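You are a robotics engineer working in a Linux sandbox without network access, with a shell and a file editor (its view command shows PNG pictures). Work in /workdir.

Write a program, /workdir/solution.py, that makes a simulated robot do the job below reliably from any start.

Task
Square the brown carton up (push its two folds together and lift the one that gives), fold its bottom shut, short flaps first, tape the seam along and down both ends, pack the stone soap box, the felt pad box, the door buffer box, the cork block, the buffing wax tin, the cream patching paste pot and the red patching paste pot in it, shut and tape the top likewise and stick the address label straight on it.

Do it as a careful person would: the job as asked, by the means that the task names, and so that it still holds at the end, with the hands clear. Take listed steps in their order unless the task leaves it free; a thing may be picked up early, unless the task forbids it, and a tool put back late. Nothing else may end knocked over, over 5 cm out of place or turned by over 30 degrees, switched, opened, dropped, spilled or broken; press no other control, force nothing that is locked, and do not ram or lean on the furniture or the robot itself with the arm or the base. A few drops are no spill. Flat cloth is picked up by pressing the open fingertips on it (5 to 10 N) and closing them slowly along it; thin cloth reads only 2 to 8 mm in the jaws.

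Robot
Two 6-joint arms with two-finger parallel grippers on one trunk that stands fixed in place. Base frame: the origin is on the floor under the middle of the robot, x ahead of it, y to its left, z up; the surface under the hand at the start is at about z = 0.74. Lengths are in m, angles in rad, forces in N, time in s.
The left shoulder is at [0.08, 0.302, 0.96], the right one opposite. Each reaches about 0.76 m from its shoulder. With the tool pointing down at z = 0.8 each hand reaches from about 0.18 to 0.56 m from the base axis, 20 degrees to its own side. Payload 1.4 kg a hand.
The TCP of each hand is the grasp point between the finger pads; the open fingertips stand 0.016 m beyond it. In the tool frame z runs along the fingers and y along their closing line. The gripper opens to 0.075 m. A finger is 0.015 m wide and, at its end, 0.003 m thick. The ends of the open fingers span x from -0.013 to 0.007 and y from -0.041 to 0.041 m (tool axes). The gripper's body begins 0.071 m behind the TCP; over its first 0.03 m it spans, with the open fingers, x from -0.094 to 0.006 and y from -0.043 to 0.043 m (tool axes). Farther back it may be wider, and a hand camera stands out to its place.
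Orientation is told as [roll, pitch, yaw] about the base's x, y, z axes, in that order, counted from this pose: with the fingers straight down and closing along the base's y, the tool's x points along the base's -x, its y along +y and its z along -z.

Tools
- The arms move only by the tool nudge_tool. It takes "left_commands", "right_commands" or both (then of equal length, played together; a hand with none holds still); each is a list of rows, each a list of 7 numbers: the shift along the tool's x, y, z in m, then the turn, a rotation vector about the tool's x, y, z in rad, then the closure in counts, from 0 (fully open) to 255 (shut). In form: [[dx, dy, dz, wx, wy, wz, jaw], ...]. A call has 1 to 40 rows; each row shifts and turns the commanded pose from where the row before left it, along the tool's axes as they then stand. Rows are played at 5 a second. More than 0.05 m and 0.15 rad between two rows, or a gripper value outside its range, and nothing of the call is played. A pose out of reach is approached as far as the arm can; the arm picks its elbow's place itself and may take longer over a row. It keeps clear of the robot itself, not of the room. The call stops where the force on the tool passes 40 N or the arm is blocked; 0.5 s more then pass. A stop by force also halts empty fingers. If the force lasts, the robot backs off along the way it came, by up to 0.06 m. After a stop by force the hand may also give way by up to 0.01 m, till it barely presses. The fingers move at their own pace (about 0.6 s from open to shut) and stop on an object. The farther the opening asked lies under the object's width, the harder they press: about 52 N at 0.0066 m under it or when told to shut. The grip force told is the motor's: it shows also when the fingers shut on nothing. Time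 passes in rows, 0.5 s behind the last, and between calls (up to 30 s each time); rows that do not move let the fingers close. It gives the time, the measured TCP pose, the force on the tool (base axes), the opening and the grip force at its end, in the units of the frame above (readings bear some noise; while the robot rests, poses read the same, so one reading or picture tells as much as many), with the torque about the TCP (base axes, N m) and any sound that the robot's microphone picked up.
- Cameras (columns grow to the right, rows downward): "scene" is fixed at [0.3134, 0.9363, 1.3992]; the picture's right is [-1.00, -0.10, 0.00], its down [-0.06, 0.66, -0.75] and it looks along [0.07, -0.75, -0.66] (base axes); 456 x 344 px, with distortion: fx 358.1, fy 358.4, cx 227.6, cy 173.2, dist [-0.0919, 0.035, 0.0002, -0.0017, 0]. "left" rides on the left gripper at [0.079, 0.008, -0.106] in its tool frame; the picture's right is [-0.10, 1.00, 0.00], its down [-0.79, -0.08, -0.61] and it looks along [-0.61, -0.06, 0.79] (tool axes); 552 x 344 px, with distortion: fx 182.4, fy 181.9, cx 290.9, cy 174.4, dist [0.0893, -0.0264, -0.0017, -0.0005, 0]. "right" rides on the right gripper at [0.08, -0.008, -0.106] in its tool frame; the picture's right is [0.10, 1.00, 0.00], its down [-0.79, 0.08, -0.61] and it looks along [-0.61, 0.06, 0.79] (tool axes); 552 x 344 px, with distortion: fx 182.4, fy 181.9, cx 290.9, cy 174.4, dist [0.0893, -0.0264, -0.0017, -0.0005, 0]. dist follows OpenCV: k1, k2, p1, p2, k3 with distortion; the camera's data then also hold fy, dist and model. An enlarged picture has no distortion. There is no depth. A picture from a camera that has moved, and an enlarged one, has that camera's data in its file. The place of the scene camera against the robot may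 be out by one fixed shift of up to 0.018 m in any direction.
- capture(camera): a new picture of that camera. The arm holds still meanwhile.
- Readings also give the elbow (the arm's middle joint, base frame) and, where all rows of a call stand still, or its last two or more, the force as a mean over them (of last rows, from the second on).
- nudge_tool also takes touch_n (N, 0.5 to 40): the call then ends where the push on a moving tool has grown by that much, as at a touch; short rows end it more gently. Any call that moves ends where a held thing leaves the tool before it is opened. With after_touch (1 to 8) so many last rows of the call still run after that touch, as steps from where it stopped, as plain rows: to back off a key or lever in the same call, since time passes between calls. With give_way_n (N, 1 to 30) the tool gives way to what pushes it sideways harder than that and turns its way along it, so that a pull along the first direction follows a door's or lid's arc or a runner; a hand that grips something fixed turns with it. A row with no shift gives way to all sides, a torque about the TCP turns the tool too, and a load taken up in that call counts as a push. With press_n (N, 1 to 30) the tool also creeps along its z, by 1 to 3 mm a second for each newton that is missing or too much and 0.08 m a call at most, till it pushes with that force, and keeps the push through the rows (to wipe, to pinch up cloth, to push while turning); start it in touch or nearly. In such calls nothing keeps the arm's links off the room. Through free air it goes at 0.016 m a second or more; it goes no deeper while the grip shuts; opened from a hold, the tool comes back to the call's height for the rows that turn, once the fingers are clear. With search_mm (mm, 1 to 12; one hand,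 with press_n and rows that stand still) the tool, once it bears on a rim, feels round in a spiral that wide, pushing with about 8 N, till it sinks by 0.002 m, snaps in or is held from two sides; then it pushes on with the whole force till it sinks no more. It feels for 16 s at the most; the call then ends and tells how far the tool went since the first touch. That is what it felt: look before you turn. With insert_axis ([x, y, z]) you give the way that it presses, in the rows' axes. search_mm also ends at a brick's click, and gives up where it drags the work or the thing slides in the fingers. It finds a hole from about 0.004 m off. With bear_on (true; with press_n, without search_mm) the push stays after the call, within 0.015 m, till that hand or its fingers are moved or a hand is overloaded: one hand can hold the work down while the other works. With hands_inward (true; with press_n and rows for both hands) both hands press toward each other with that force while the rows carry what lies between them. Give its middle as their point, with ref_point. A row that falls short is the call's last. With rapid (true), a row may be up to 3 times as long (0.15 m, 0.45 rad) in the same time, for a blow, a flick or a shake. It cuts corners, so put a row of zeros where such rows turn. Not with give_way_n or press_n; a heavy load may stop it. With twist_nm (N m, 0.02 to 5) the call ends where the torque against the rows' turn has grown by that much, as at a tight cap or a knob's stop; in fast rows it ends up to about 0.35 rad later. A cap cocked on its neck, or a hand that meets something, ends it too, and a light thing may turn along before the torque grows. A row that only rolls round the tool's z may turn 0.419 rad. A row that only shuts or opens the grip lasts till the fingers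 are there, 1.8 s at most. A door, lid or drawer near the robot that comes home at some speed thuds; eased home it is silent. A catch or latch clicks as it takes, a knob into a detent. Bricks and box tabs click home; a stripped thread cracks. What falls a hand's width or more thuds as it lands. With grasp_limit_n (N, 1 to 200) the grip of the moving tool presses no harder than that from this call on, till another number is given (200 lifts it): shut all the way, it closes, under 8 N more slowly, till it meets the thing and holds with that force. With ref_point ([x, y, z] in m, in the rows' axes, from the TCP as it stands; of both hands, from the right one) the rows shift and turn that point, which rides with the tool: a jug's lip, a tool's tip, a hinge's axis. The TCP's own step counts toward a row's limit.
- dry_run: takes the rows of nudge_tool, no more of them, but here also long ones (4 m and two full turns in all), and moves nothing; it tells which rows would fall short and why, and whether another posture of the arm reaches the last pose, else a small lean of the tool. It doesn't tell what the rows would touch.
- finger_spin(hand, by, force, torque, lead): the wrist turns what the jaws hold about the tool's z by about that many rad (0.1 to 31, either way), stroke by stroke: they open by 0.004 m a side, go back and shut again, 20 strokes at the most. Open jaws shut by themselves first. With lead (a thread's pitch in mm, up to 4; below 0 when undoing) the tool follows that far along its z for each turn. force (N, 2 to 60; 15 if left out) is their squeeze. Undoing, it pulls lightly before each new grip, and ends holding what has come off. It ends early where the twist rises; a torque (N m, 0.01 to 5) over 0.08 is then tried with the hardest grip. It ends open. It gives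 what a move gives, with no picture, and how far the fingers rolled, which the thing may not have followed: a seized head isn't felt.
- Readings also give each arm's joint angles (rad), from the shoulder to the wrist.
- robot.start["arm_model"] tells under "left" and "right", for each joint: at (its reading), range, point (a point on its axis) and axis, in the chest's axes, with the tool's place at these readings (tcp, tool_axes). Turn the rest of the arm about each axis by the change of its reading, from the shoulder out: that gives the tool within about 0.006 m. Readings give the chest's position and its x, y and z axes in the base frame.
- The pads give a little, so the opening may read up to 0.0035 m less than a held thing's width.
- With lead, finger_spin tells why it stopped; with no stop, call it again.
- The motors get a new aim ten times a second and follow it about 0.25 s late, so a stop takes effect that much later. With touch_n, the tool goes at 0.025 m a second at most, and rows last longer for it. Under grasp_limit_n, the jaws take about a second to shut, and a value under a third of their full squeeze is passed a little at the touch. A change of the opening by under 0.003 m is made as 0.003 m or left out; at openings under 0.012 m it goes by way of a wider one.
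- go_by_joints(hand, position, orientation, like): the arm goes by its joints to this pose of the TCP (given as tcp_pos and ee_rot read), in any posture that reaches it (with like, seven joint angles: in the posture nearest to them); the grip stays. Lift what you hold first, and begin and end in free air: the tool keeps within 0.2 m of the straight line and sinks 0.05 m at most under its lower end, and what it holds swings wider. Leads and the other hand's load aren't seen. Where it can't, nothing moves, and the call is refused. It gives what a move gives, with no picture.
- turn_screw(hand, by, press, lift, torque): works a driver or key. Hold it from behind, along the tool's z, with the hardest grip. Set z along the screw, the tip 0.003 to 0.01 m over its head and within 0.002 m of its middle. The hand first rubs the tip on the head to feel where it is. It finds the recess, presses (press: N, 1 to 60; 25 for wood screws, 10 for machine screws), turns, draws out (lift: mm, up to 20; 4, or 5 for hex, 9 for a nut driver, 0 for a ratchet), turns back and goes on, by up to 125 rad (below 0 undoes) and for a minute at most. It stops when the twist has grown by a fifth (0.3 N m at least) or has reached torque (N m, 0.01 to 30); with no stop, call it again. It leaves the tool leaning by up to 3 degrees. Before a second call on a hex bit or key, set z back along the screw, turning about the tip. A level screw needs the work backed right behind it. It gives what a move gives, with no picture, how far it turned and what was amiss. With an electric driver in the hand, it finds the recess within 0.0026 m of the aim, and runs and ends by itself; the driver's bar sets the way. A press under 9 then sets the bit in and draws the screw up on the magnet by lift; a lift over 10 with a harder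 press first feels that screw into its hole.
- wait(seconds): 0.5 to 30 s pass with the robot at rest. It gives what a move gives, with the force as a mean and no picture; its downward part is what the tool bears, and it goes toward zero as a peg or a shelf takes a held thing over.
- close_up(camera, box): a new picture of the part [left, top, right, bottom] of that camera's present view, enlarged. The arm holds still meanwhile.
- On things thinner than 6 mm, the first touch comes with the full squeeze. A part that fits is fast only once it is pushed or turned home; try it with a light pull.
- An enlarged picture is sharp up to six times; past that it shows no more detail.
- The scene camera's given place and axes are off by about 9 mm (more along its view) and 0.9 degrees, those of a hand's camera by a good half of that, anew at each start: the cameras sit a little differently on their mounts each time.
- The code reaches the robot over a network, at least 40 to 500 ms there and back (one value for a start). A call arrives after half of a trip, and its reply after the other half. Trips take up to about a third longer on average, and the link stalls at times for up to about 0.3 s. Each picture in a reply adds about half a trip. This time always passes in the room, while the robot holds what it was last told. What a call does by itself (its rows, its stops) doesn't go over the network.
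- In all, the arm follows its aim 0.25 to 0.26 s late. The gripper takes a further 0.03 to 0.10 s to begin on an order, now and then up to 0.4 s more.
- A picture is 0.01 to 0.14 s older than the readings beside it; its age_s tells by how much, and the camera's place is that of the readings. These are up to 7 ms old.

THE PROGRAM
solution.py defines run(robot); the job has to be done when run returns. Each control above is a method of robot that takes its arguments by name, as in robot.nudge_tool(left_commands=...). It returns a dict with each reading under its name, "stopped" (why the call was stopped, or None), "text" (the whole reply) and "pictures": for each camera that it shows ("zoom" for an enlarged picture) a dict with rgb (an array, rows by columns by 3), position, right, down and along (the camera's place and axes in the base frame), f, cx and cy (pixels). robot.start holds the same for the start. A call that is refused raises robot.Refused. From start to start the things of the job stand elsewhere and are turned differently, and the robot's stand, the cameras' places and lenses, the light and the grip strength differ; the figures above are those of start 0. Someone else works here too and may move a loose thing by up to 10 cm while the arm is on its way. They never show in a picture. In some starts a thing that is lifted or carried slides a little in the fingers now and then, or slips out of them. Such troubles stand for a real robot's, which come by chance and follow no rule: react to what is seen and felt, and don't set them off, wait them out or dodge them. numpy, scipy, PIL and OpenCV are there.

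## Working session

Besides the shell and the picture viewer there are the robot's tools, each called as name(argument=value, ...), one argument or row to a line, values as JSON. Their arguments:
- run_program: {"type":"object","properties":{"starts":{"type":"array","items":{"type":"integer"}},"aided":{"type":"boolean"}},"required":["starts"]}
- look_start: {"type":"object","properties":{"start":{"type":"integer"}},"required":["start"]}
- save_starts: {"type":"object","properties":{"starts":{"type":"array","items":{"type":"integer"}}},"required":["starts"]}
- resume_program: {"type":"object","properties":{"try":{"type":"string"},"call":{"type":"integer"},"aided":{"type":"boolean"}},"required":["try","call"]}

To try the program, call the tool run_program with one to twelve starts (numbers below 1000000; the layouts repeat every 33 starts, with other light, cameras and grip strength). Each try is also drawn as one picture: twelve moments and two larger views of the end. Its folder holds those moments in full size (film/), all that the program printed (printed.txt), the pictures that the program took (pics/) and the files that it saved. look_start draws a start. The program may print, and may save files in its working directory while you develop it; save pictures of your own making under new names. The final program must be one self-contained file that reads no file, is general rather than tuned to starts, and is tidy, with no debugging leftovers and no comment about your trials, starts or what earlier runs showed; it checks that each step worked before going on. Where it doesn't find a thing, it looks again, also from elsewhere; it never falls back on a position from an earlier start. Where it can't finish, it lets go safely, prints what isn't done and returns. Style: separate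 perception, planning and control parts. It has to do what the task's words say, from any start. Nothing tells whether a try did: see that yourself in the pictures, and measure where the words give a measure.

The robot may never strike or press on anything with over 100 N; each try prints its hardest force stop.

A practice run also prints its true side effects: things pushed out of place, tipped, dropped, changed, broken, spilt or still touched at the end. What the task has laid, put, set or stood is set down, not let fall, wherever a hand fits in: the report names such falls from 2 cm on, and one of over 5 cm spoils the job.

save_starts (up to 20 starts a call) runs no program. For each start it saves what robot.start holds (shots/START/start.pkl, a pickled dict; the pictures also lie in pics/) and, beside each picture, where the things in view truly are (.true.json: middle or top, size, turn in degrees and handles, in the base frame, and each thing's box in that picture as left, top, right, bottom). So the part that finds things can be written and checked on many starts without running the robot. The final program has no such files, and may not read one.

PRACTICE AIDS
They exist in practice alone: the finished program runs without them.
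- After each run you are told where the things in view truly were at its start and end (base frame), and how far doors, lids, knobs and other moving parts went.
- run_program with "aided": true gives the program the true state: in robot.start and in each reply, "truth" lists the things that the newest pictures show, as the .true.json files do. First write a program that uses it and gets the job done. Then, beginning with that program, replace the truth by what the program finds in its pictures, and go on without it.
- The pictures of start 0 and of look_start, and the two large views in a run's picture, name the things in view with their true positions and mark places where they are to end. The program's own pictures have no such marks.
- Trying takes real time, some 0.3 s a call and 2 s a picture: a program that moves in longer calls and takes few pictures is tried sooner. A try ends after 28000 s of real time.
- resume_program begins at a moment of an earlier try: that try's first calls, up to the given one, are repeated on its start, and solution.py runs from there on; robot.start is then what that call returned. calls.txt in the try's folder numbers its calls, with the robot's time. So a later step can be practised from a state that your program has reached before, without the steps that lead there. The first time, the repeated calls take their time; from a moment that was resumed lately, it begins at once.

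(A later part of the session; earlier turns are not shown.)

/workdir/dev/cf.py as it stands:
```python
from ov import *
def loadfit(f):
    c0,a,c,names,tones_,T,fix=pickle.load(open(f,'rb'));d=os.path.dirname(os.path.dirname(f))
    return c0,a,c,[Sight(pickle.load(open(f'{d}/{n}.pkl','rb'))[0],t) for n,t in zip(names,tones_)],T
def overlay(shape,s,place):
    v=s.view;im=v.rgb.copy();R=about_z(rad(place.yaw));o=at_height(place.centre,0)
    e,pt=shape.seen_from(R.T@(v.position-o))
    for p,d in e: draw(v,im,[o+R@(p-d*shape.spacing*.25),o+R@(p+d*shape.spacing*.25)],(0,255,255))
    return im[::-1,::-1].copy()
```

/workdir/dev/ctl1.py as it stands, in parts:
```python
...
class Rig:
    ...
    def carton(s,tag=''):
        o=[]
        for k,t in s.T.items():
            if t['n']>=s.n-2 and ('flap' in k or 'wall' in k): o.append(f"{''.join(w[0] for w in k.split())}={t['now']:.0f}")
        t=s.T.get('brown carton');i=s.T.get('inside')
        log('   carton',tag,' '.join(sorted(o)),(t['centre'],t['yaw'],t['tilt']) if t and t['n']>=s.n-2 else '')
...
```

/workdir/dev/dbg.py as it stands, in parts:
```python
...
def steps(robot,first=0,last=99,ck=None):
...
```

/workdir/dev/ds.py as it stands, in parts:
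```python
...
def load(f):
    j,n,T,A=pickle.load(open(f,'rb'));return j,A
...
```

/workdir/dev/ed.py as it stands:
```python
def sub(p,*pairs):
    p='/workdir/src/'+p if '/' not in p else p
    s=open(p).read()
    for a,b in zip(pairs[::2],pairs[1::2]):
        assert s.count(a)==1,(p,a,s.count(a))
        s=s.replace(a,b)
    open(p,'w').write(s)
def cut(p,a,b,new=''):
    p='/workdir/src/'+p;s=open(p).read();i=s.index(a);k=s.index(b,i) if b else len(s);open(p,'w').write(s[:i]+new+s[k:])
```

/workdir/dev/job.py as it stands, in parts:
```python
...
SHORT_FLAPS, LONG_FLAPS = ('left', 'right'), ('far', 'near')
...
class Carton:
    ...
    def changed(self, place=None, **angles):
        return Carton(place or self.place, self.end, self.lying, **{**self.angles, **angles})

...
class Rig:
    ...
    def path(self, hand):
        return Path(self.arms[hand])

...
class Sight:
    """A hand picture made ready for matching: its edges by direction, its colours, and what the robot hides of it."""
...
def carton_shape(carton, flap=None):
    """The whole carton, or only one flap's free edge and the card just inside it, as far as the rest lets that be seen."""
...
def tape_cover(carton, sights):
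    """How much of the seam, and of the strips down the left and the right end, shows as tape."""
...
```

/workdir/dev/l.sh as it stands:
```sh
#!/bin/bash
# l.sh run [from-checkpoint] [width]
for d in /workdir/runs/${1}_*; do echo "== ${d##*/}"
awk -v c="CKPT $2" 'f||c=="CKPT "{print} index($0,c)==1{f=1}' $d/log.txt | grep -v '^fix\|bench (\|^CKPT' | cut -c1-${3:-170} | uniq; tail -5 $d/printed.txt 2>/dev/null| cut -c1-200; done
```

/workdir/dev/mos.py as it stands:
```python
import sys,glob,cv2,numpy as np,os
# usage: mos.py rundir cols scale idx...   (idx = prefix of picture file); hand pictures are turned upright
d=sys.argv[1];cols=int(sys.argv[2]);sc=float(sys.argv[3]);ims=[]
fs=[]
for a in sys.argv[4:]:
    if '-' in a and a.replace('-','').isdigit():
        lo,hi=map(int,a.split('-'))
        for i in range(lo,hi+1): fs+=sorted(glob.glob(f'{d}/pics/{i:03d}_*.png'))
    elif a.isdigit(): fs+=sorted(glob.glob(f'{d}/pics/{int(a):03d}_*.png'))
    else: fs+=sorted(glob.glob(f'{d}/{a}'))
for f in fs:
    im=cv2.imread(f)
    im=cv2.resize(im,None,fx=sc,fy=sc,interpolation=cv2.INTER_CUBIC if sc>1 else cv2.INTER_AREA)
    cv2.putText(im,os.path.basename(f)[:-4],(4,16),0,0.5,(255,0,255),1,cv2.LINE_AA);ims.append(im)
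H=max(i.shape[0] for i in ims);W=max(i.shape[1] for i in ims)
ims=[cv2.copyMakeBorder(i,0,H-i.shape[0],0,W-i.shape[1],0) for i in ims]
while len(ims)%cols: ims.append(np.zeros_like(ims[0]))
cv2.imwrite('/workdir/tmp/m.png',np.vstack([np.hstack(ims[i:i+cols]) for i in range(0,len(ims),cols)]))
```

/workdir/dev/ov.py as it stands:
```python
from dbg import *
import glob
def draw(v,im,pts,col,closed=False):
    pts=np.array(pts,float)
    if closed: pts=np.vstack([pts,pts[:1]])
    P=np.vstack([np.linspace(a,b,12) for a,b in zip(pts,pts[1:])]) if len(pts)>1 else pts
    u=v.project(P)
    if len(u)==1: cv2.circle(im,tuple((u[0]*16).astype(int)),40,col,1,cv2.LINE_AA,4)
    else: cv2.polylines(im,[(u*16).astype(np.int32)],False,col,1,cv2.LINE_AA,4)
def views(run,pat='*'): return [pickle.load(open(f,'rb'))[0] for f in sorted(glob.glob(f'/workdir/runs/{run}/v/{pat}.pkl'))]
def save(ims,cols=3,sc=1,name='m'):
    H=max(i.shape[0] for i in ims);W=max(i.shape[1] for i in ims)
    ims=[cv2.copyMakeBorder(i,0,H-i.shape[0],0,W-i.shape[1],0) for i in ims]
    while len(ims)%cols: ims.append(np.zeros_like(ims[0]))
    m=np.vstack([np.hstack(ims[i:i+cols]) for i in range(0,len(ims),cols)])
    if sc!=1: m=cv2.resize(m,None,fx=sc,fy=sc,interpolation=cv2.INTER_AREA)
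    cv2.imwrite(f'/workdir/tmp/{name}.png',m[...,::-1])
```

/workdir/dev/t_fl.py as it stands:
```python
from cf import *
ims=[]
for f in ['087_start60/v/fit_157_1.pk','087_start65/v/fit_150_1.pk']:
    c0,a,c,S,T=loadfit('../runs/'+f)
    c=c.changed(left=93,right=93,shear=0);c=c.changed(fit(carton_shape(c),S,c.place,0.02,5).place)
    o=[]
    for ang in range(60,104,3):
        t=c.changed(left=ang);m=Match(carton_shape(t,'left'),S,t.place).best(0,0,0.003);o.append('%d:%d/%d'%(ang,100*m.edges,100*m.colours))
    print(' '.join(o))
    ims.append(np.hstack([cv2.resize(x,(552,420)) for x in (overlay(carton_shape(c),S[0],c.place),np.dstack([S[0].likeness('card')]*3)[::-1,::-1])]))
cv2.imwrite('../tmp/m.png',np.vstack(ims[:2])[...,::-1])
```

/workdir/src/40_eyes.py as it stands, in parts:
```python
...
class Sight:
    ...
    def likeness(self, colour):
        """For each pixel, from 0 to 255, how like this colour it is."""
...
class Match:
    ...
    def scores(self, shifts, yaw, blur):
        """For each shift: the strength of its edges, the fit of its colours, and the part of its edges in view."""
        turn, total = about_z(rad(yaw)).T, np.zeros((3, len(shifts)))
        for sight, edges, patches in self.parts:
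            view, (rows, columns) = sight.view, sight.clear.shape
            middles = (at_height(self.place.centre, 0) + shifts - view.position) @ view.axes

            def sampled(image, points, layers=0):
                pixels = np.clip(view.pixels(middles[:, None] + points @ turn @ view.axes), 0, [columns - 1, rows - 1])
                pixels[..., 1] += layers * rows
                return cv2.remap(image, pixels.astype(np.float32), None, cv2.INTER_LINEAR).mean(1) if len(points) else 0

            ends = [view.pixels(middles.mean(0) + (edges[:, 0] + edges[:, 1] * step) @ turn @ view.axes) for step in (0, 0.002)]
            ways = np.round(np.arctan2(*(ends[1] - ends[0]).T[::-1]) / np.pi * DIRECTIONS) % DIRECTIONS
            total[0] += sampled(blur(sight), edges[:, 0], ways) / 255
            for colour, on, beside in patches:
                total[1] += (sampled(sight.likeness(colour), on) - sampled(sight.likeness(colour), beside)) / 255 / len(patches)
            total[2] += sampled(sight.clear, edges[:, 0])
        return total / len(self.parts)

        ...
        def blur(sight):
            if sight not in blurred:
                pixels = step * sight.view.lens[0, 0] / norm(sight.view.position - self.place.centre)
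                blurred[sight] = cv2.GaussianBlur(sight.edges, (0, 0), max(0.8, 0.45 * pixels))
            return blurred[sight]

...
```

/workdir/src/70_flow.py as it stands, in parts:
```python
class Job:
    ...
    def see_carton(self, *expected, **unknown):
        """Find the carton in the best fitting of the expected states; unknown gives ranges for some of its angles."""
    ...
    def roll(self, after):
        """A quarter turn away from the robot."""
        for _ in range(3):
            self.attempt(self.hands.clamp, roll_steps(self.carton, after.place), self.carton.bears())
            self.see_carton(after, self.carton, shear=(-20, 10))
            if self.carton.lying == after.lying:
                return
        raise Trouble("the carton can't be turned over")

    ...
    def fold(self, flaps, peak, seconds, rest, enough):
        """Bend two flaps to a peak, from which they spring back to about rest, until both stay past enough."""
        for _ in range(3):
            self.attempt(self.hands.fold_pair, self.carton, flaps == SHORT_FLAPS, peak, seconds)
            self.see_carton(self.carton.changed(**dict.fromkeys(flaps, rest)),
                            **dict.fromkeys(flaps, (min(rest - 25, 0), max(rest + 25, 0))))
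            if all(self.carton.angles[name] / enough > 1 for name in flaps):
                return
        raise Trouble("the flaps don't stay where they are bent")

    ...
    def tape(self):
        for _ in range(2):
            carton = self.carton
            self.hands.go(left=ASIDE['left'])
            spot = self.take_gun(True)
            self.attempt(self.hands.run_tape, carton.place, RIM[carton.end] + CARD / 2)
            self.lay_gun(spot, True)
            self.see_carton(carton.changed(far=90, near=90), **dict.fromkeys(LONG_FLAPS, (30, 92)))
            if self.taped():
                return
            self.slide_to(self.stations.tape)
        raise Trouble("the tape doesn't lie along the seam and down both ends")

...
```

View /workdir/tmp/m.png

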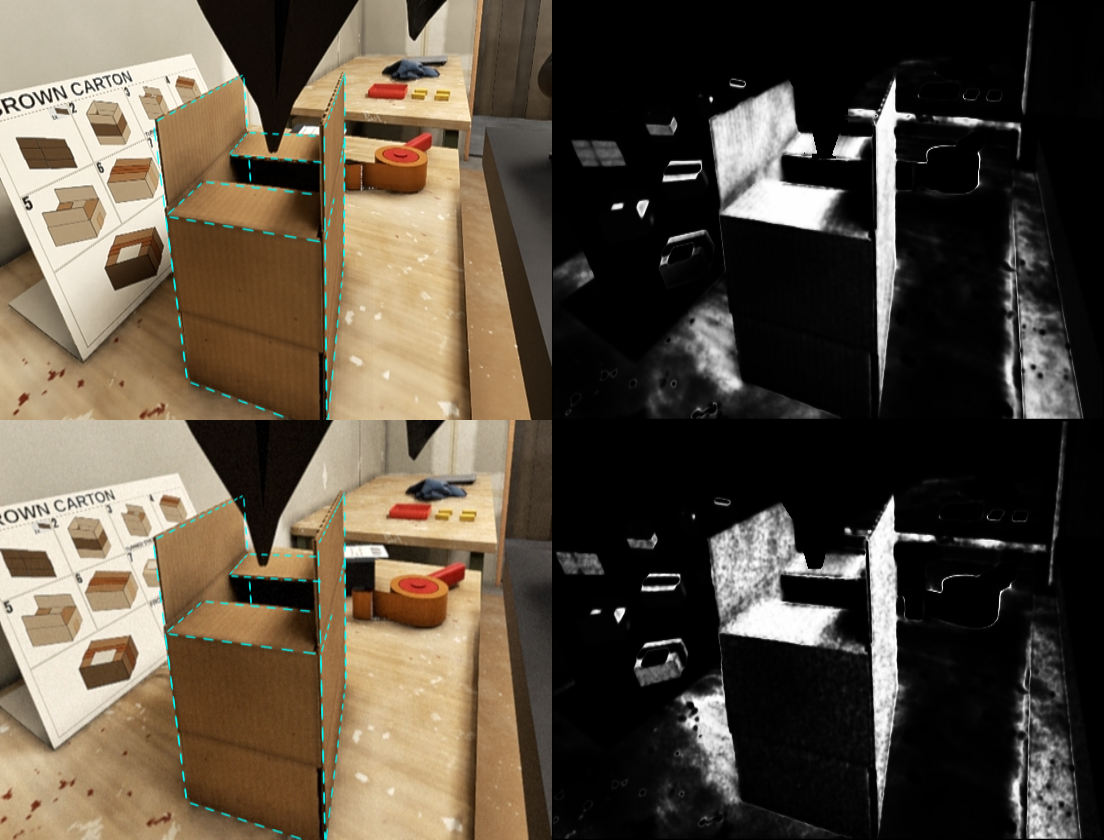

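```bash
cd /workdir/dev; python3 - <<'E'
from ed import *
sub('40_eyes.py',"""            total[0] += sampled(blur(sight), edges[:, 0], ways) / 255
""","""            share = len(edges) / max(6, sum(len(part[1]) for part in self.parts))
            total[0] += share * sampled(blur(sight), edges[:, 0], ways) / 255
""","total[1] += (sampled(sight.likeness(colour), on) - sampled(sight.likeness(colour), beside)) / 255 / len(patches)",
"total[1] += share * (sampled(sight.likeness(colour), on) - sampled(sight.likeness(colour), beside)) / 255 / len(patches)",
"total[2] += sampled(sight.clear, edges[:, 0])\n        return total / len(self.parts)","total[2] += share * sampled(sight.clear, edges[:, 0])\n        return total")
sub('70_flow.py',"""            self.see_carton(after, self.carton, shear=(-20, 10))
""","""            self.see_carton(after, self.carton)
""","""            self.see_carton(carton.changed(far=90, near=90), **dict.fromkeys(LONG_FLAPS, (30, 92)))
""","""            self.see_carton(carton.changed(far=90, near=90), carton.changed(far=55, near=55))
""","self.see_carton(self.carton.changed(**dict.fromkeys(flaps, rest)),","self.see_carton(self.carton.changed(shear=0, **dict.fromkeys(flaps, rest)),")
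E
python3 build.py; python3 t_fl.py; cat > ../solution.py <<'E'
import sys; sys.path.insert(0,'/workdir/dev')
from dbg import *
def run(robot):
    steps(robot,0,11)
E
```

```text
60:6/39 63:10/21 66:55/50 69:63/22 72:44/21 75:14/20 78:12/21 81:10/27 84:7/40 87:19/53 90:71/69 93:40/70 96:8/68 99:4/66 102:6/63
60:11/49 63:14/20 66:43/20 69:63/21 72:54/21 75:16/20 78:11/16 81:15/20 84:10/35 87:17/47 90:58/62 93:52/68 96:14/69 99:9/68 102:6/63
```

run_program(
  starts=[59,60,62,65],
  aided=true,
)

```text
start 59: the program ran to its end; ended at 259 s after 127 calls; force stops 0; side effects: none; picture: runs/089_start59/film.png
truly, at the start (base frame, m): brown carton middle [0.482, 0.172, 0.742], turned -79.0 degrees; stone soap box middle [0.424, 0.471, 0.754], turned -107.0 degrees; brown carton inside top [0.438, 0.164, 0.818], turned -79.0 degrees; felt pad box middle [0.643, 0.578, 0.756], turned 151.0 degrees; door buffer box middle [0.765, 0.362, 0.752], turned -149.0 degrees; cork block middle [0.695, 0.274, 0.753], turned -109.0 degrees; buffing wax tin middle [0.423, 0.36, 0.755], turned -133.0 degrees; patching paste pot middle [0.543, 0.387, 0.76], turned 120.0 degrees; patching paste pot middle [0.687, 0.196, 0.76], turned 70.0 degrees; address label middle [0.669, -0.354, 0.815], turned -74.0 degrees; brown carton back bottom flap middle [0.422, 0.008, 0.751], turned to 0.0 degrees (shut 90.0, open 0.0); brown carton front bottom flap middle [0.395, 0.156, 0.742], turned to 0.0 degrees (shut 90.0, open 0.0); brown carton left bottom flap middle [0.392, 0.191, 0.748], turned to 0.0 degrees (shut 90.0, open 0.0); brown carton back wall middle [0.51, 0.025, 0.751], turned to 178.0 degrees (shut 90.0, open 0.0); brown carton left wall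 middle [0.476, 0.207, 0.748], turned to 2.0 degrees (shut 90.0, open 0.0); brown carton left top flap middle [0.559, 0.222, 0.748], turned to 0.0 degrees (shut 90.0, open 0.0)
truly, at the end (base frame, m): brown carton middle [0.48, 0.028, 0.742], turned -84.0 degrees; stone soap box middle [0.424, 0.471, 0.754], turned -107.0 degrees; brown carton inside top [0.436, 0.023, 0.818], turned -84.0 degrees; felt pad box middle [0.643, 0.578, 0.756], turned 151.0 degrees; door buffer box middle [0.765, 0.362, 0.752], turned -149.0 degrees; cork block middle [0.695, 0.274, 0.753], turned -109.0 degrees; buffing wax tin middle [0.423, 0.36, 0.755], turned -133.0 degrees; patching paste pot middle [0.543, 0.387, 0.76], turned 120.0 degrees; patching paste pot middle [0.484, 0.44, 0.76], turned 100.0 degrees; address label middle [0.669, -0.354, 0.815], turned -74.0 degrees; brown carton back bottom flap middle [0.396, -0.028, 0.888], turned to 0.0 degrees (shut 90.0, open 0.0); brown carton left bottom flap middle [0.387, 0.107, 0.816], turned to 0.0 degrees (shut 90.0, open 0.0); brown carton right bottom flap middle [0.409, -0.115, 0.814], turned to 0.0 degrees (shut 90.0, open 0.0); brown carton back wall middle [0.485, -0.019, 0.888], turned to 108.3 degrees (shut 90.0, open 0.0); brown carton left wall middle [0.471, 0.115, 0.816], turned to 71.7 degrees (shut 90.0, open 0.0); brown carton right wall middle [0.493, -0.107, 0.814], turned to 71.7 degrees (shut 90.0, open 0.0)
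truly, parts that move: brown carton back bottom flap turns from 90 (shut) to 0 (open) degrees: 0 at the start, 0 to 0 on the way, 0 at the end; brown carton front bottom flap turns from 90 (shut) to 0 (open) degrees: 0 at the start, 0 to 0.1 on the way, 0.1 at the end; brown carton left bottom flap turns from 90 (shut) to 0 (open) degrees: 0 at the start, 0 to 0 on the way, 0 at the end; brown carton back wall turns from 90 (shut) to 0 (open) degrees: 178 at the start, 45 to 178 on the way, 108.3 at the end; brown carton left wall turns from 90 (shut) to 0 (open) degrees: 2 at the start, 2 to 135 on the way, 71.7 at the end; brown carton left top flap turns from 90 (shut) to 0 (open) degrees: 0 at the start, 0 to 0 on the way, 0 at the end; brown carton front top flap turns from 90 (shut) to 0 (open) degrees: 0 at the start, 0 to 0 on the way, 0 at the end; brown carton right bottom flap turns from 90 (shut) to 0 (open) degrees: -0 at the start, -0 to -0 on the way, 0 at the end

start 60: the program ran to its end; ended at 464 s after 220 calls; force stops 0; side effects: none; picture: runs/089_start60/film.png
truly, at the start (base frame, m): brown carton middle [0.291, 0.113, 0.742], turned -83.0 degrees; stone soap box middle [0.261, 0.385, 0.754], turned 4.0 degrees; brown carton inside top [0.247, 0.107, 0.818], turned -83.0 degrees; felt pad box middle [0.371, 0.475, 0.756], turned -180.0 degrees; door buffer box middle [0.573, 0.276, 0.752], turned -149.0 degrees; cork block middle [0.47, 0.251, 0.753], turned 97.0 degrees; buffing wax tin middle [0.277, 0.286, 0.755], turned 90.0 degrees; patching paste pot middle [0.429, 0.345, 0.76], turned 127.0 degrees; patching paste pot middle [0.54, 0.44, 0.76], turned -111.0 degrees; address label middle [0.5,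 -0.427, 0.815], turned -83.0 degrees; brown carton back wall middle [0.31, -0.036, 0.751], turned to 178.0 degrees (shut 90.0, open 0.0); brown carton back bottom flap middle [0.222, -0.047, 0.751], turned to 0.0 degrees (shut 90.0, open 0.0); brown carton front bottom flap middle [0.203, 0.102, 0.742], turned to 0.0 degrees (shut 90.0, open 0.0); brown carton left wall middle [0.287, 0.147, 0.748], turned to 2.0 degrees (shut 90.0, open 0.0); brown carton right wall middle [0.314, -0.071, 0.744], turned to 2.0 degrees (shut 90.0, open 0.0); brown carton left bottom flap middle [0.203, 0.137, 0.748], turned to 0.0 degrees (shut 90.0, open 0.0)
truly, at the end (base frame, m): brown carton middle [0.382, -0.112, 0.866], turned -36.0 degrees; stone soap box middle [0.261, 0.385, 0.754], turned 4.0 degrees; brown carton inside top [0.427, -0.05, 0.911], turned -36.0 degrees; felt pad box middle [0.371, 0.475, 0.756], turned -180.0 degrees; door buffer box middle [0.573, 0.276, 0.752], turned -149.0 degrees; cork block middle [0.376, 0.3, 0.753], turned 56.0 degrees; buffing wax tin middle [0.277, 0.286, 0.755], turned 90.0 degrees; patching paste pot middle [0.429, 0.345, 0.76], turned 127.0 degrees; patching paste pot middle [0.54, 0.44, 0.76], turned -111.0 degrees; address label middle [0.5, -0.427, 0.815], turned -83.0 degrees; brown carton right bottom flap middle [0.491, -0.094, 0.911], turned to 93.5 degrees (shut 90.0, open 0.0); brown carton front bottom flap middle [0.405, -0.081, 0.917], turned to 90.4 degrees (shut 90.0, open 0.0); brown carton right wall middle [0.521, -0.117, 0.866], turned to 87.4 degrees (shut 90.0, open 0.0); brown carton back bottom flap middle [0.455, -0.022, 0.917], turned to 90.4 degrees (shut 90.0, open 0.0); brown carton left bottom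 flap middle [0.369, -0.01, 0.911], turned to 93.2 degrees (shut 90.0, open 0.0); brown carton left wall middle [0.34, 0.014, 0.866], turned to 87.4 degrees (shut 90.0, open 0.0)
truly, parts that move: brown carton back wall turns from 90 (shut) to 0 (open) degrees: 178 at the start, 45 to 178 on the way, 92.6 at the end; brown carton back bottom flap turns from 90 (shut) to 0 (open) degrees: 0 at the start, 0 to 90.4 on the way, 90.4 at the end; brown carton front bottom flap turns from 90 (shut) to 0 (open) degrees: 0 at the start, 0 to 90.4 on the way, 90.4 at the end; brown carton left wall turns from 90 (shut) to 0 (open) degrees: 2 at the start, 2 to 135 on the way, 87.4 at the end; brown carton right wall turns from 90 (shut) to 0 (open) degrees: 2 at the start, 2 to 135 on the way, 87.4 at the end; brown carton left bottom flap turns from 90 (shut) to 0 (open) degrees: 0 at the start, 0 to 153.5 on the way, 93.2 at the end; brown carton left top flap turns from 90 (shut) to 0 (open) degrees: 0 at the start, 0 to 0 on the way, -0 at the end; brown carton front top flap turns from 90 (shut) to 0 (open) degrees: 0 at the start, 0 to 2.1 on the way, 1 at the end

start 62: the program ran to its end; ended at 471 s after 221 calls; force stops 0; side effects: none; picture: runs/089_start62/film.png
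truly, at the start (base frame, m): stone soap box middle [0.406, 0.541, 0.754], turned -98.0 degrees; brown carton inside top [0.437, 0.229, 0.818], turned -76.0 degrees; felt pad box middle [0.479, 0.542, 0.756], turned 102.0 degrees; door buffer box middle [0.641, 0.327, 0.752], turned -178.0 degrees; cork block middle [0.628, 0.492, 0.753], turned 6.0 degrees; buffing wax tin middle [0.354, 0.397, 0.755], turned 94.0 degrees; patching paste pot middle [0.274, 0.32, 0.76], turned -70.0 degrees; patching paste pot middle [0.461, 0.433, 0.76], turned 145.0 degrees; address label middle [0.461, -0.348, 0.815], turned -99.0 degrees; brown carton back bottom flap middle [0.431, 0.073, 0.751], turned to 0.0 degrees (shut 90.0, open 0.0); brown carton front bottom flap middle [0.394, 0.219, 0.742], turned to 0.0 degrees (shut 90.0, open 0.0); brown carton left bottom flap middle [0.39, 0.254, 0.748], turned to 0.0 degrees (shut 90.0, open 0.0); brown carton back wall middle [0.517, 0.095, 0.751], turned to 178.0 degrees (shut 90.0, open 0.0); red tape gun middle [0.454, -0.169, 0.769], turned 7.0 degrees; brown carton left wall middle [0.472, 0.274, 0.748], turned to 2.0 degrees (shut 90.0, open 0.0); brown carton back top flap middle [0.603, 0.116, 0.751], turned to 0.0 degrees (shut 90.0, open 0.0)
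truly, at the end (base frame, m): brown carton middle [0.394, -0.092, 0.866], turned -37.0 degrees; stone soap box middle [0.406, 0.541, 0.754], turned -98.0 degrees; brown carton inside top [0.44, -0.031, 0.911], turned -37.0 degrees; felt pad box middle [0.479, 0.542, 0.756], turned 102.0 degrees; door buffer box middle [0.641, 0.327, 0.752], turned -178.0 degrees; cork block middle [0.628, 0.492, 0.753], turned 6.0 degrees; buffing wax tin middle [0.354, 0.397, 0.755], turned 94.0 degrees; patching paste pot middle [0.461, 0.433, 0.76], turned 145.0 degrees; address label middle [0.461, -0.348, 0.815], turned -99.0 degrees; brown carton right bottom flap middle [0.503, -0.076, 0.91], turned to 94.8 degrees (shut 90.0, open 0.0); brown carton front bottom flap middle [0.417, -0.062, 0.917], turned to 90.4 degrees (shut 90.0, open 0.0); brown carton right wall middle [0.532, -0.1, 0.866], turned to 87.5 degrees (shut 90.0, open 0.0); brown carton back bottom flap middle [0.469, -0.004, 0.917], turned to 90.4 degrees (shut 90.0, open 0.0); brown carton left wall middle [0.354, 0.035, 0.866], turned to 87.5 degrees (shut 90.0, open 0.0); brown carton left bottom flap middle [0.383, 0.01, 0.911], turned to 92.8 degrees (shut 90.0, open 0.0); brown carton back wall middle [0.491, 0.027, 0.866], turned to 92.5 degrees (shut 90.0, open 0.0)
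truly, parts that move: brown carton back bottom flap turns from 90 (shut) to 0 (open) degrees: 0 at the start, 0 to 90.4 on the way, 90.4 at the end; brown carton front bottom flap turns from 90 (shut) to 0 (open) degrees: 0 at the start, 0 to 90.4 on the way, 90.4 at the end; brown carton left bottom flap turns from 90 (shut) to 0 (open) degrees: 0 at the start, 0 to 152.9 on the way, 92.8 at the end; brown carton back wall turns from 90 (shut) to 0 (open) degrees: 178 at the start, 45 to 178 on the way, 92.5 at the end; brown carton left wall turns from 90 (shut) to 0 (open) degrees: 2 at the start, 2 to 135 on the way, 87.5 at the end; brown carton back top flap turns from 90 (shut) to 0 (open) degrees: 0 at the start, 0 to 0 on the way, 0 at the end; brown carton left top flap turns from 90 (shut) to 0 (open) degrees: 0 at the start, 0 to 0 on the way, -0 at the end; brown carton front top flap turns from 90 (shut) to 0 (open) degrees: 0 at the start, 0 to 1.8 on the way, 0.7 at the end

start 65: the program ran to its end; ended at 545 s after 233 calls; force stops 0; side effects: none; picture: runs/089_start65/film.png
truly, at the start (base frame, m): brown carton middle [0.396, 0.081, 0.742], turned -110.0 degrees; stone soap box middle [0.32, 0.477, 0.754], turned 38.0 degrees; brown carton inside top [0.354, 0.096, 0.818], turned -110.0 degrees; felt pad box middle [0.533, 0.27, 0.756], turned 67.0 degrees; door buffer box middle [0.46, 0.515, 0.752], turned 64.0 degrees; cork block middle [0.658, 0.309, 0.753], turned -55.0 degrees; buffing wax tin middle [0.294, 0.293, 0.755], turned -113.0 degrees; patching paste pot middle [0.383, 0.318, 0.76], turned 152.0 degrees; patching paste pot middle [0.612, 0.094, 0.76], turned 44.0 degrees; address label middle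 [0.447, -0.459, 0.815], turned -67.0 degrees; brown carton back bottom flap middle [0.261, -0.03, 0.751], turned to 0.0 degrees (shut 90.0, open 0.0); brown carton back wall middle [0.345, -0.06, 0.751], turned to 178.0 degrees (shut 90.0, open 0.0); brown carton front bottom flap middle [0.312, 0.111, 0.742], turned to 0.0 degrees (shut 90.0, open 0.0); brown carton back top flap middle [0.429, -0.09, 0.751], turned to 0.0 degrees (shut 90.0, open 0.0); brown carton left bottom flap middle [0.328, 0.143, 0.748], turned to 0.0 degrees (shut 90.0, open 0.0); brown carton left wall middle [0.408, 0.114, 0.748], turned to 2.0 degrees (shut 90.0, open 0.0)
truly, at the end (base frame, m): brown carton middle [0.392, -0.094, 0.866], turned -36.0 degrees; stone soap box middle [0.32, 0.477, 0.754], turned 38.0 degrees; brown carton inside top [0.437, -0.031, 0.911], turned -36.0 degrees; felt pad box middle [0.443, 0.357, 0.756], turned -61.0 degrees; door buffer box middle [0.46, 0.515, 0.752], turned 64.0 degrees; cork block middle [0.658, 0.309, 0.753], turned -55.0 degrees; buffing wax tin middle [0.294, 0.293, 0.755], turned -113.0 degrees; patching paste pot middle [0.383, 0.318, 0.76], turned 152.0 degrees; patching paste pot middle [0.361, 0.398, 0.76], turned 85.0 degrees; address label middle [0.447, -0.459, 0.815], turned -67.0 degrees; brown carton right bottom flap middle [0.5, -0.075, 0.912], turned to 92.5 degrees (shut 90.0, open 0.0); brown carton front bottom flap middle [0.415, -0.063, 0.917], turned to 90.4 degrees (shut 90.0, open 0.0); brown carton right wall middle [0.531, -0.098, 0.866], turned to 87.5 degrees (shut 90.0, open 0.0); brown carton back bottom flap middle [0.465, -0.004, 0.917], turned to 90.4 degrees (shut 90.0, open 0.0); brown carton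 left wall middle [0.349, 0.032, 0.866], turned to 87.5 degrees (shut 90.0, open 0.0); brown carton left bottom flap middle [0.379, 0.009, 0.911], turned to 93.2 degrees (shut 90.0, open 0.0)
truly, parts that move: brown carton back bottom flap turns from 90 (shut) to 0 (open) degrees: 0 at the start, 0 to 90.4 on the way, 90.4 at the end; brown carton back wall turns from 90 (shut) to 0 (open) degrees: 178 at the start, 45 to 178 on the way, 92.5 at the end; brown carton front bottom flap turns from 90 (shut) to 0 (open) degrees: 0 at the start, 0 to 90.4 on the way, 90.4 at the end; brown carton back top flap turns from 90 (shut) to 0 (open) degrees: 0 at the start, 0 to 0 on the way, 0 at the end; brown carton left bottom flap turns from 90 (shut) to 0 (open) degrees: 0 at the start, 0 to 153.5 on the way, 93.2 at the end; brown carton left wall turns from 90 (shut) to 0 (open) degrees: 2 at the start, 2 to 135 on the way, 87.5 at the end; brown carton right top flap turns from 90 (shut) to 0 (open) degrees: -0 at the start, -0 to -0 on the way, 0 at the end; brown carton left top flap turns from 90 (shut) to 0 (open) degrees: 0 at the start, 0 to 0 on the way, -0 at the end
```

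```bash
cd /workdir; dev/l.sh 089 01
```

```text
== 089_start59
#85 still flat 1.05/v0.76 (481,117,14.6) d5,1
#90 still flat 1.07/v0.83 (470,5,1.7) d22,2
#95 still flat 1.09/v0.83 (467,0,0.9) d17,1
#102 push_folds 0 True z-1.9 [-1 -1 -1] s353 [ 5 15 14] s319 W=53.4 |[471, 82, 743] y-90 t1
#110 t=221 see<square_up bottom lying (470,82,0.5)  0.66/e0.54/v0.88 err(-9,1,-0.5) |[471, 73, 742] y-90 t0
FAILED 3 stand_up Trouble("the carton can't be made out")  0.30/e0.22/v0.80 0.42/e0.32/v0.87 0.32/e0.24/v0.82 0.45/e0.32/v0.90 0.36/e0.34/v0.86 0.44/e0.35/v0.96 0.36/e0.3
== 089_start60
#75 still flat 0.95/v0.64 (320,52,3.2) d19,-7
#80 still flat 1.16/v0.72 (398,-5,5.9) d40,6
#85 still flat 1.14/v0.75 (420,-12,-0.1) d18,-0
#92 push_folds 0 True z-0.5 [ 2 -3 -1] s356 [ 5  7 10] s325 W=50.7 |[425, 67, 742] y-90 t0
#100 t=178 see<square_up bottom lying (423,63,-0.4) s2 0.83/e0.64/v0.91 err(-2,3,0.7) |[425, 61, 742] y-90 t0
#109 t=200 see<roll bottom  (416,-4,12.8)  0.73/e0.58/v0.85 0.22/e0.16/v0.88 err(-1,2,0.5) |[344, -22, 866] y-77 t90
#125 t=245 see<fold bottom  (418,-4,13.0) l90 r94 0.79/e0.57/v0.91 err(-0,0,0.4) lbf=93 rbf=94 |[344, -22, 866] y-77 t90
#134 t=265 see<slide_to bottom  (440,-32,53.4) l90 r94 0.62/e0.53/v0.90 0.32/e0.25/v0.83 err(4,-1,1.0) lbf=93 rbf=94 |[391, -93, 866] y-36 t90
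#148 t=290 see<fold bottom  (441,-37,57.2) l90 r94 f54 n52 0.65/e0.56/v0.90 err(5,1,0.2) bbf=52 fbf=52 lbf=93 rbf=94 |[396, -99, 866] y-33 t90
#151 still gun 0.97/v0.76 (335,-402,69.6) d3,-0
#156 lift gun True w22
    #162 heard rip
    #163 heard rip
    #164 heard rip
    #165 heard rip
    #167 heard rip, rip, rip, rip, rip
    #170 heard rip
    #171 heard rip
    #173 heard snap
#181 t=375 see<tape bottom  (435,-34,57.0) l90 r94 f90 n90 0.57/e0.48/v0.95 0.52/e0.46/v0.91 err(3,3,0.3) lbf=93 rbf=94 |[392, -94, 866] y-33 t90
#184 cover [1. 0. 0.]
#187 still gun 1.00/v0.76 (339,-399,68.8) d5,-1
#192 lift gun True w22
    #198 heard rip
    #199 heard rip
    #200 heard rip
    #201 heard rip, rip
    #203 heard rip, rip, rip, rip, rip, rip
    #206 heard rip
    #207 heard rip
    #209 heard snap
#216 t=461 see<tape bottom  (434,-34,56.9) l90 r94 f90 n90 0.57/e0.48/v0.95 0.53/e0.46/v0.91 err(3,3,0.4) lbf=93 rbf=94 |[391, -94, 866] y-33 t90
#219 cover [1. 0. 0.]
FAILED 5 tape Trouble("the tape doesn't lie along the seam and down both ends") 
== 089_start62
#72 still flat 1.01/v0.74 (494,168,14.9) d4,0
#77 still flat 1.12/v0.82 (467,14,3.6) d30,4
#82 still flat 1.11/v0.83 (464,1,1.4) d16,1
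#89 push_folds 0 True z-1.2 [-1  1 -1] s350 [ 5 15 14] s317 W=53.1 |[467, 82, 743] y-88 t1
#97 t=172 see<square_up bottom lying (463,79,2.1) s2 0.74/e0.63/v0.91 err(-5,4,0.1) |[467, 74, 742] y-88 t0
#107 t=195 see<roll bottom  (416,-2,11.2)  0.68/e0.57/v0.83 0.19/e0.15/v0.87 err(-2,3,1.0) |[344, -20, 866] y-78 t90
#125 t=242 see<fold bottom  (419,-3,11.8) l90 r94 0.73/e0.57/v0.87 err(-1,1,0.4) lbf=93 rbf=95 |[345, -20, 866] y-78 t90
#134 t=262 see<slide_to bottom  (439,-26,48.8) l90 r94 0.63/e0.59/v0.91 0.30/e0.26/v0.84 err(-1,-1,1.3) lbf=93 rbf=95 |[390, -87, 866] y-40 t90
#149 t=288 see<fold bottom  (440,-28,52.5) l90 r94 f54 n50 0.71/e0.63/v0.90 err(-0,-1,0.6) bbf=52 fbf=52 lbf=93 rbf=95 |[393, -90, 866] y-37 t90
#152 still gun 0.98/v0.78 (367,-478,40.2) d3,0
#157 lift gun True w22
    #163 heard rip
    #164 heard rip
    #165 heard rip
    #166 heard rip, rip
    #168 heard rip, rip, rip, rip
    #169 heard rip
    #171 heard rip
    #172 heard rip
    #174 heard snap
#183 t=379 see<tape bottom  (439,-27,52.1) l90 r94 f90 n90 0.55/e0.50/v0.94 0.49/e0.47/v0.91 err(-1,0,1.0) lbf=93 rbf=95 |[394, -89, 866] y-37 t90
#186 cover [1. 0. 0.]
#189 still gun 0.99/v0.76 (369,-479,39.3) d2,-1
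#193 lift gun True w22
    #200 heard rip
    #201 heard rip
    #202 heard rip
    #204 heard rip, rip, rip, rip, rip
    #205 heard rip
    #207 heard rip
    #208 heard rip
    #210 heard snap
#217 t=468 see<tape bottom  (438,-24,52.1) l90 r94 f90 n90 0.52/e0.47/v0.94 0.47/e0.47/v0.91 err(-4,-1,1.1) lbf=93 rbf=95 |[394, -89, 866] y-37 t90
#220 cover [1.  0.  0.2]
FAILED 5 tape Trouble("the tape doesn't lie along the seam and down both ends") 
== 089_start65
#85 still flat 1.09/v0.67 (368,8,-17.9) d3,2
#90 still flat 1.12/v0.81 (435,-8,-2.8) d26,-3
#95 still flat 1.12/v0.83 (441,-9,-1.1) d20,-1
#102 push_folds 0 True z-0.8 [-1 -4 -2] s354 [ 4  9 12] s322 W=52.0 |[447, 70, 743] y-91 t0
#110 t=226 see<square_up bottom lying (444,65,-1.0) s2 0.78/e0.61/v0.92 err(-2,4,0.4) |[447, 63, 742] y-91 t0
#120 t=251 see<roll bottom  (415,-1,13.6)  0.66/e0.56/v0.86 0.22/e0.18/v0.90 err(-3,4,-0.2) |[346, -20, 866] y-77 t90
#138 t=302 see<fold bottom  (419,-2,13.1) l90 r92 0.78/e0.56/v0.92 err(-1,1,0.2) lbf=93 rbf=93 |[345, -20, 866] y-77 t90
#147 t=324 see<slide_to bottom  (438,-24,50.8) l90 r92 0.64/e0.57/v0.92 0.31/e0.26/v0.85 err(-2,-1,0.5) lbf=93 rbf=92 |[390, -86, 866] y-39 t90
#162 t=353 see<fold bottom  (443,-33,54.5) l90 r92 f52 n50 0.64/e0.54/v0.92 err(7,0,-0.2) bbf=52 fbf=52 lbf=93 rbf=92 |[393, -91, 866] y-36 t90
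#165 still gun 1.03/v0.81 (303,-372,60.5) d4,0
#168 lift gun True w22
    #174 heard rip
    #175 heard rip
    #176 heard rip
    #177 heard rip, rip
    #179 heard rip, rip, rip, rip, rip
    #182 heard rip
    #183 heard rip
    #185 heard snap
#193 t=445 see<tape bottom  (436,-28,53.2) l90 r92 f90 n90 0.56/e0.45/v0.97 0.50/e0.43/v0.94 err(-2,1,1.1) lbf=93 rbf=92 |[394, -91, 866] y-36 t90
#196 cover [1. 0. 0.]
#199 still gun 1.06/v0.85 (305,-375,60.0) d4,-1
#204 lift gun True w22
    #211 heard rip
    #212 heard rip
    #213 heard rip, rip
    #215 heard rip, rip, rip, rip, rip, rip
    #216 heard rip
    #218 heard rip
    #219 heard rip
    #221 heard snap
#229 t=540 see<tape bottom  (436,-28,53.3) l90 r92 f90 n90 0.55/e0.45/v0.97 0.48/e0.43/v0.94 err(-3,-0,1.0) lbf=93 rbf=92 |[393, -92, 866] y-36 t90
#232 cover [1.  0.  0.1]
FAILED 5 tape Trouble("the tape doesn't lie along the seam and down both ends") 
```

```bash
cd /workdir; ls runs/089_start60/v | grep png | tail -12 | tr '\n' ' '; cat > dev/t_cv.py <<'E'
from cf import *
import glob
ims=[]
for f in sys.argv[1:]:
    f=glob.glob('../runs/'+f)[0];d=os.path.dirname(os.path.dirname(f))
    c,names,ts=pickle.load(open(f,'rb'));S=[Sight(pickle.load(open(f'{d}/{n}.pkl','rb'))[0],t) for n,t in zip(names,ts)]
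    print(tape_cover(c,S))
    ims.append(np.hstack([cv2.resize(x,(380,330)) for s in S for x in (overlay(carton_shape(c),s,c.place),np.dstack([s.likeness('orange')]*3)[::-1,::-1])]))
cv2.imwrite('../tmp/m.png',np.vstack(ims)[...,::-1])
E
cd dev; python3 t_cv.py '089_start60/v/cover_184.pk' '089_start62/v/cover_186.pk' '089_start65/v/cover_196.pk'
```

```text
148_rz_see_cart.png 151_r_still_th.png 180_lz_see_cart.png 181_rz_see_cart.png 183_lz_taped.png 184_rz_taped.png 187_r_still_th.png 215_lz_see_cart.png 216_rz_see_cart.png 218_lz_taped.png 219_rz_taped.png 220_s_run.png [1.0, 0.0, 0.0]
[1.0, 0.0, 0.0]
[1.0, 0.0, 0.0]
```

View /workdir/tmp/m.png

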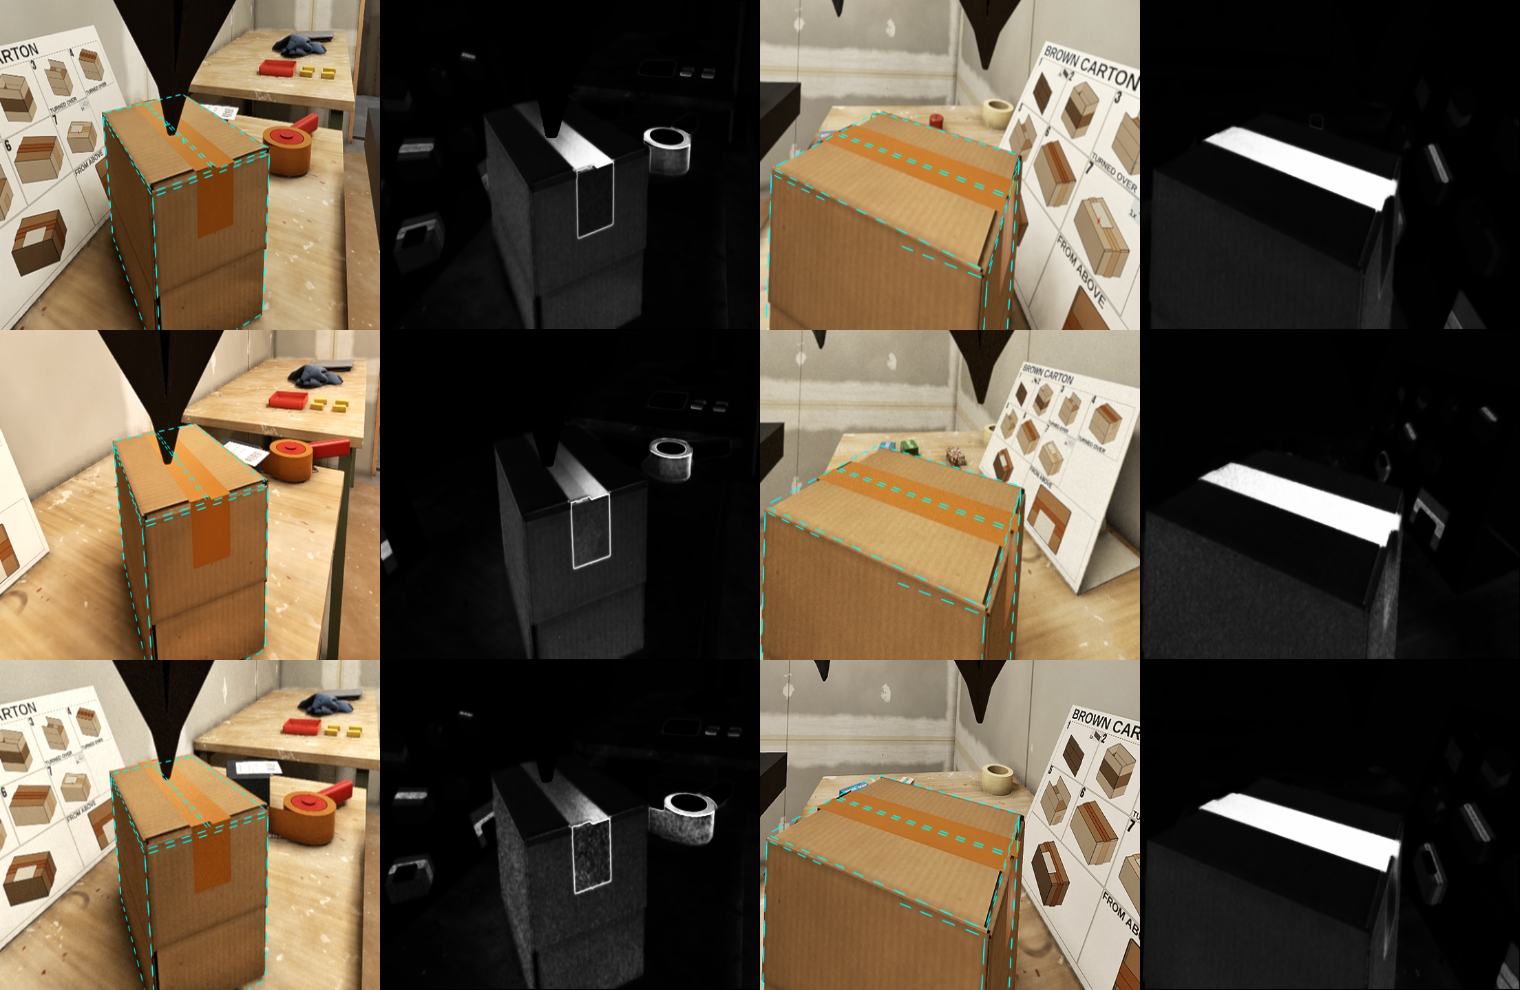

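```bash
cd /workdir; sed -n '111,120p' runs/089_start59/calls.txt | cut -c1-220; ls runs/089_start59/film runs/089_start59/v | grep png | tail -22 | tr '\n' ' '; python3 dev/mos.py runs/089_start59 3 0.9 'film/10*.png' 'film/11*.png' 'v/1[12]*_lz*.png' 'v/12*rz*.png'
```

```text
111 225.3 s nudge_tool
112 226.8 s nudge_tool
113 228.0 s nudge_tool
114 229.3 s nudge_tool
115 231.7 s nudge_tool
116 237.4 s nudge_tool
117 242.8 s nudge_tool
118 246.1 s nudge_tool
119 246.3 s close_up
120 246.8 s close_up
09_214s.png 10_237s.png 11_259s.png 052_r_still_th.png 066_l_still_th.png 069_l_search.png 073_l_still_th.png 084_l_still_th.png 085_r_still_th.png 089_l_still_th.png 090_r_still_th.png 094_l_still_th.png 095_r_still_th.png 109_lz_see_cart.png 110_rz_see_cart.png 119_lz_see_cart.png 120_rz_see_cart.png 122_lz_see_cart.png 123_rz_see_cart.png 125_lz_see_cart.png 126_rz_see_cart.png 127_s_run.png 
```

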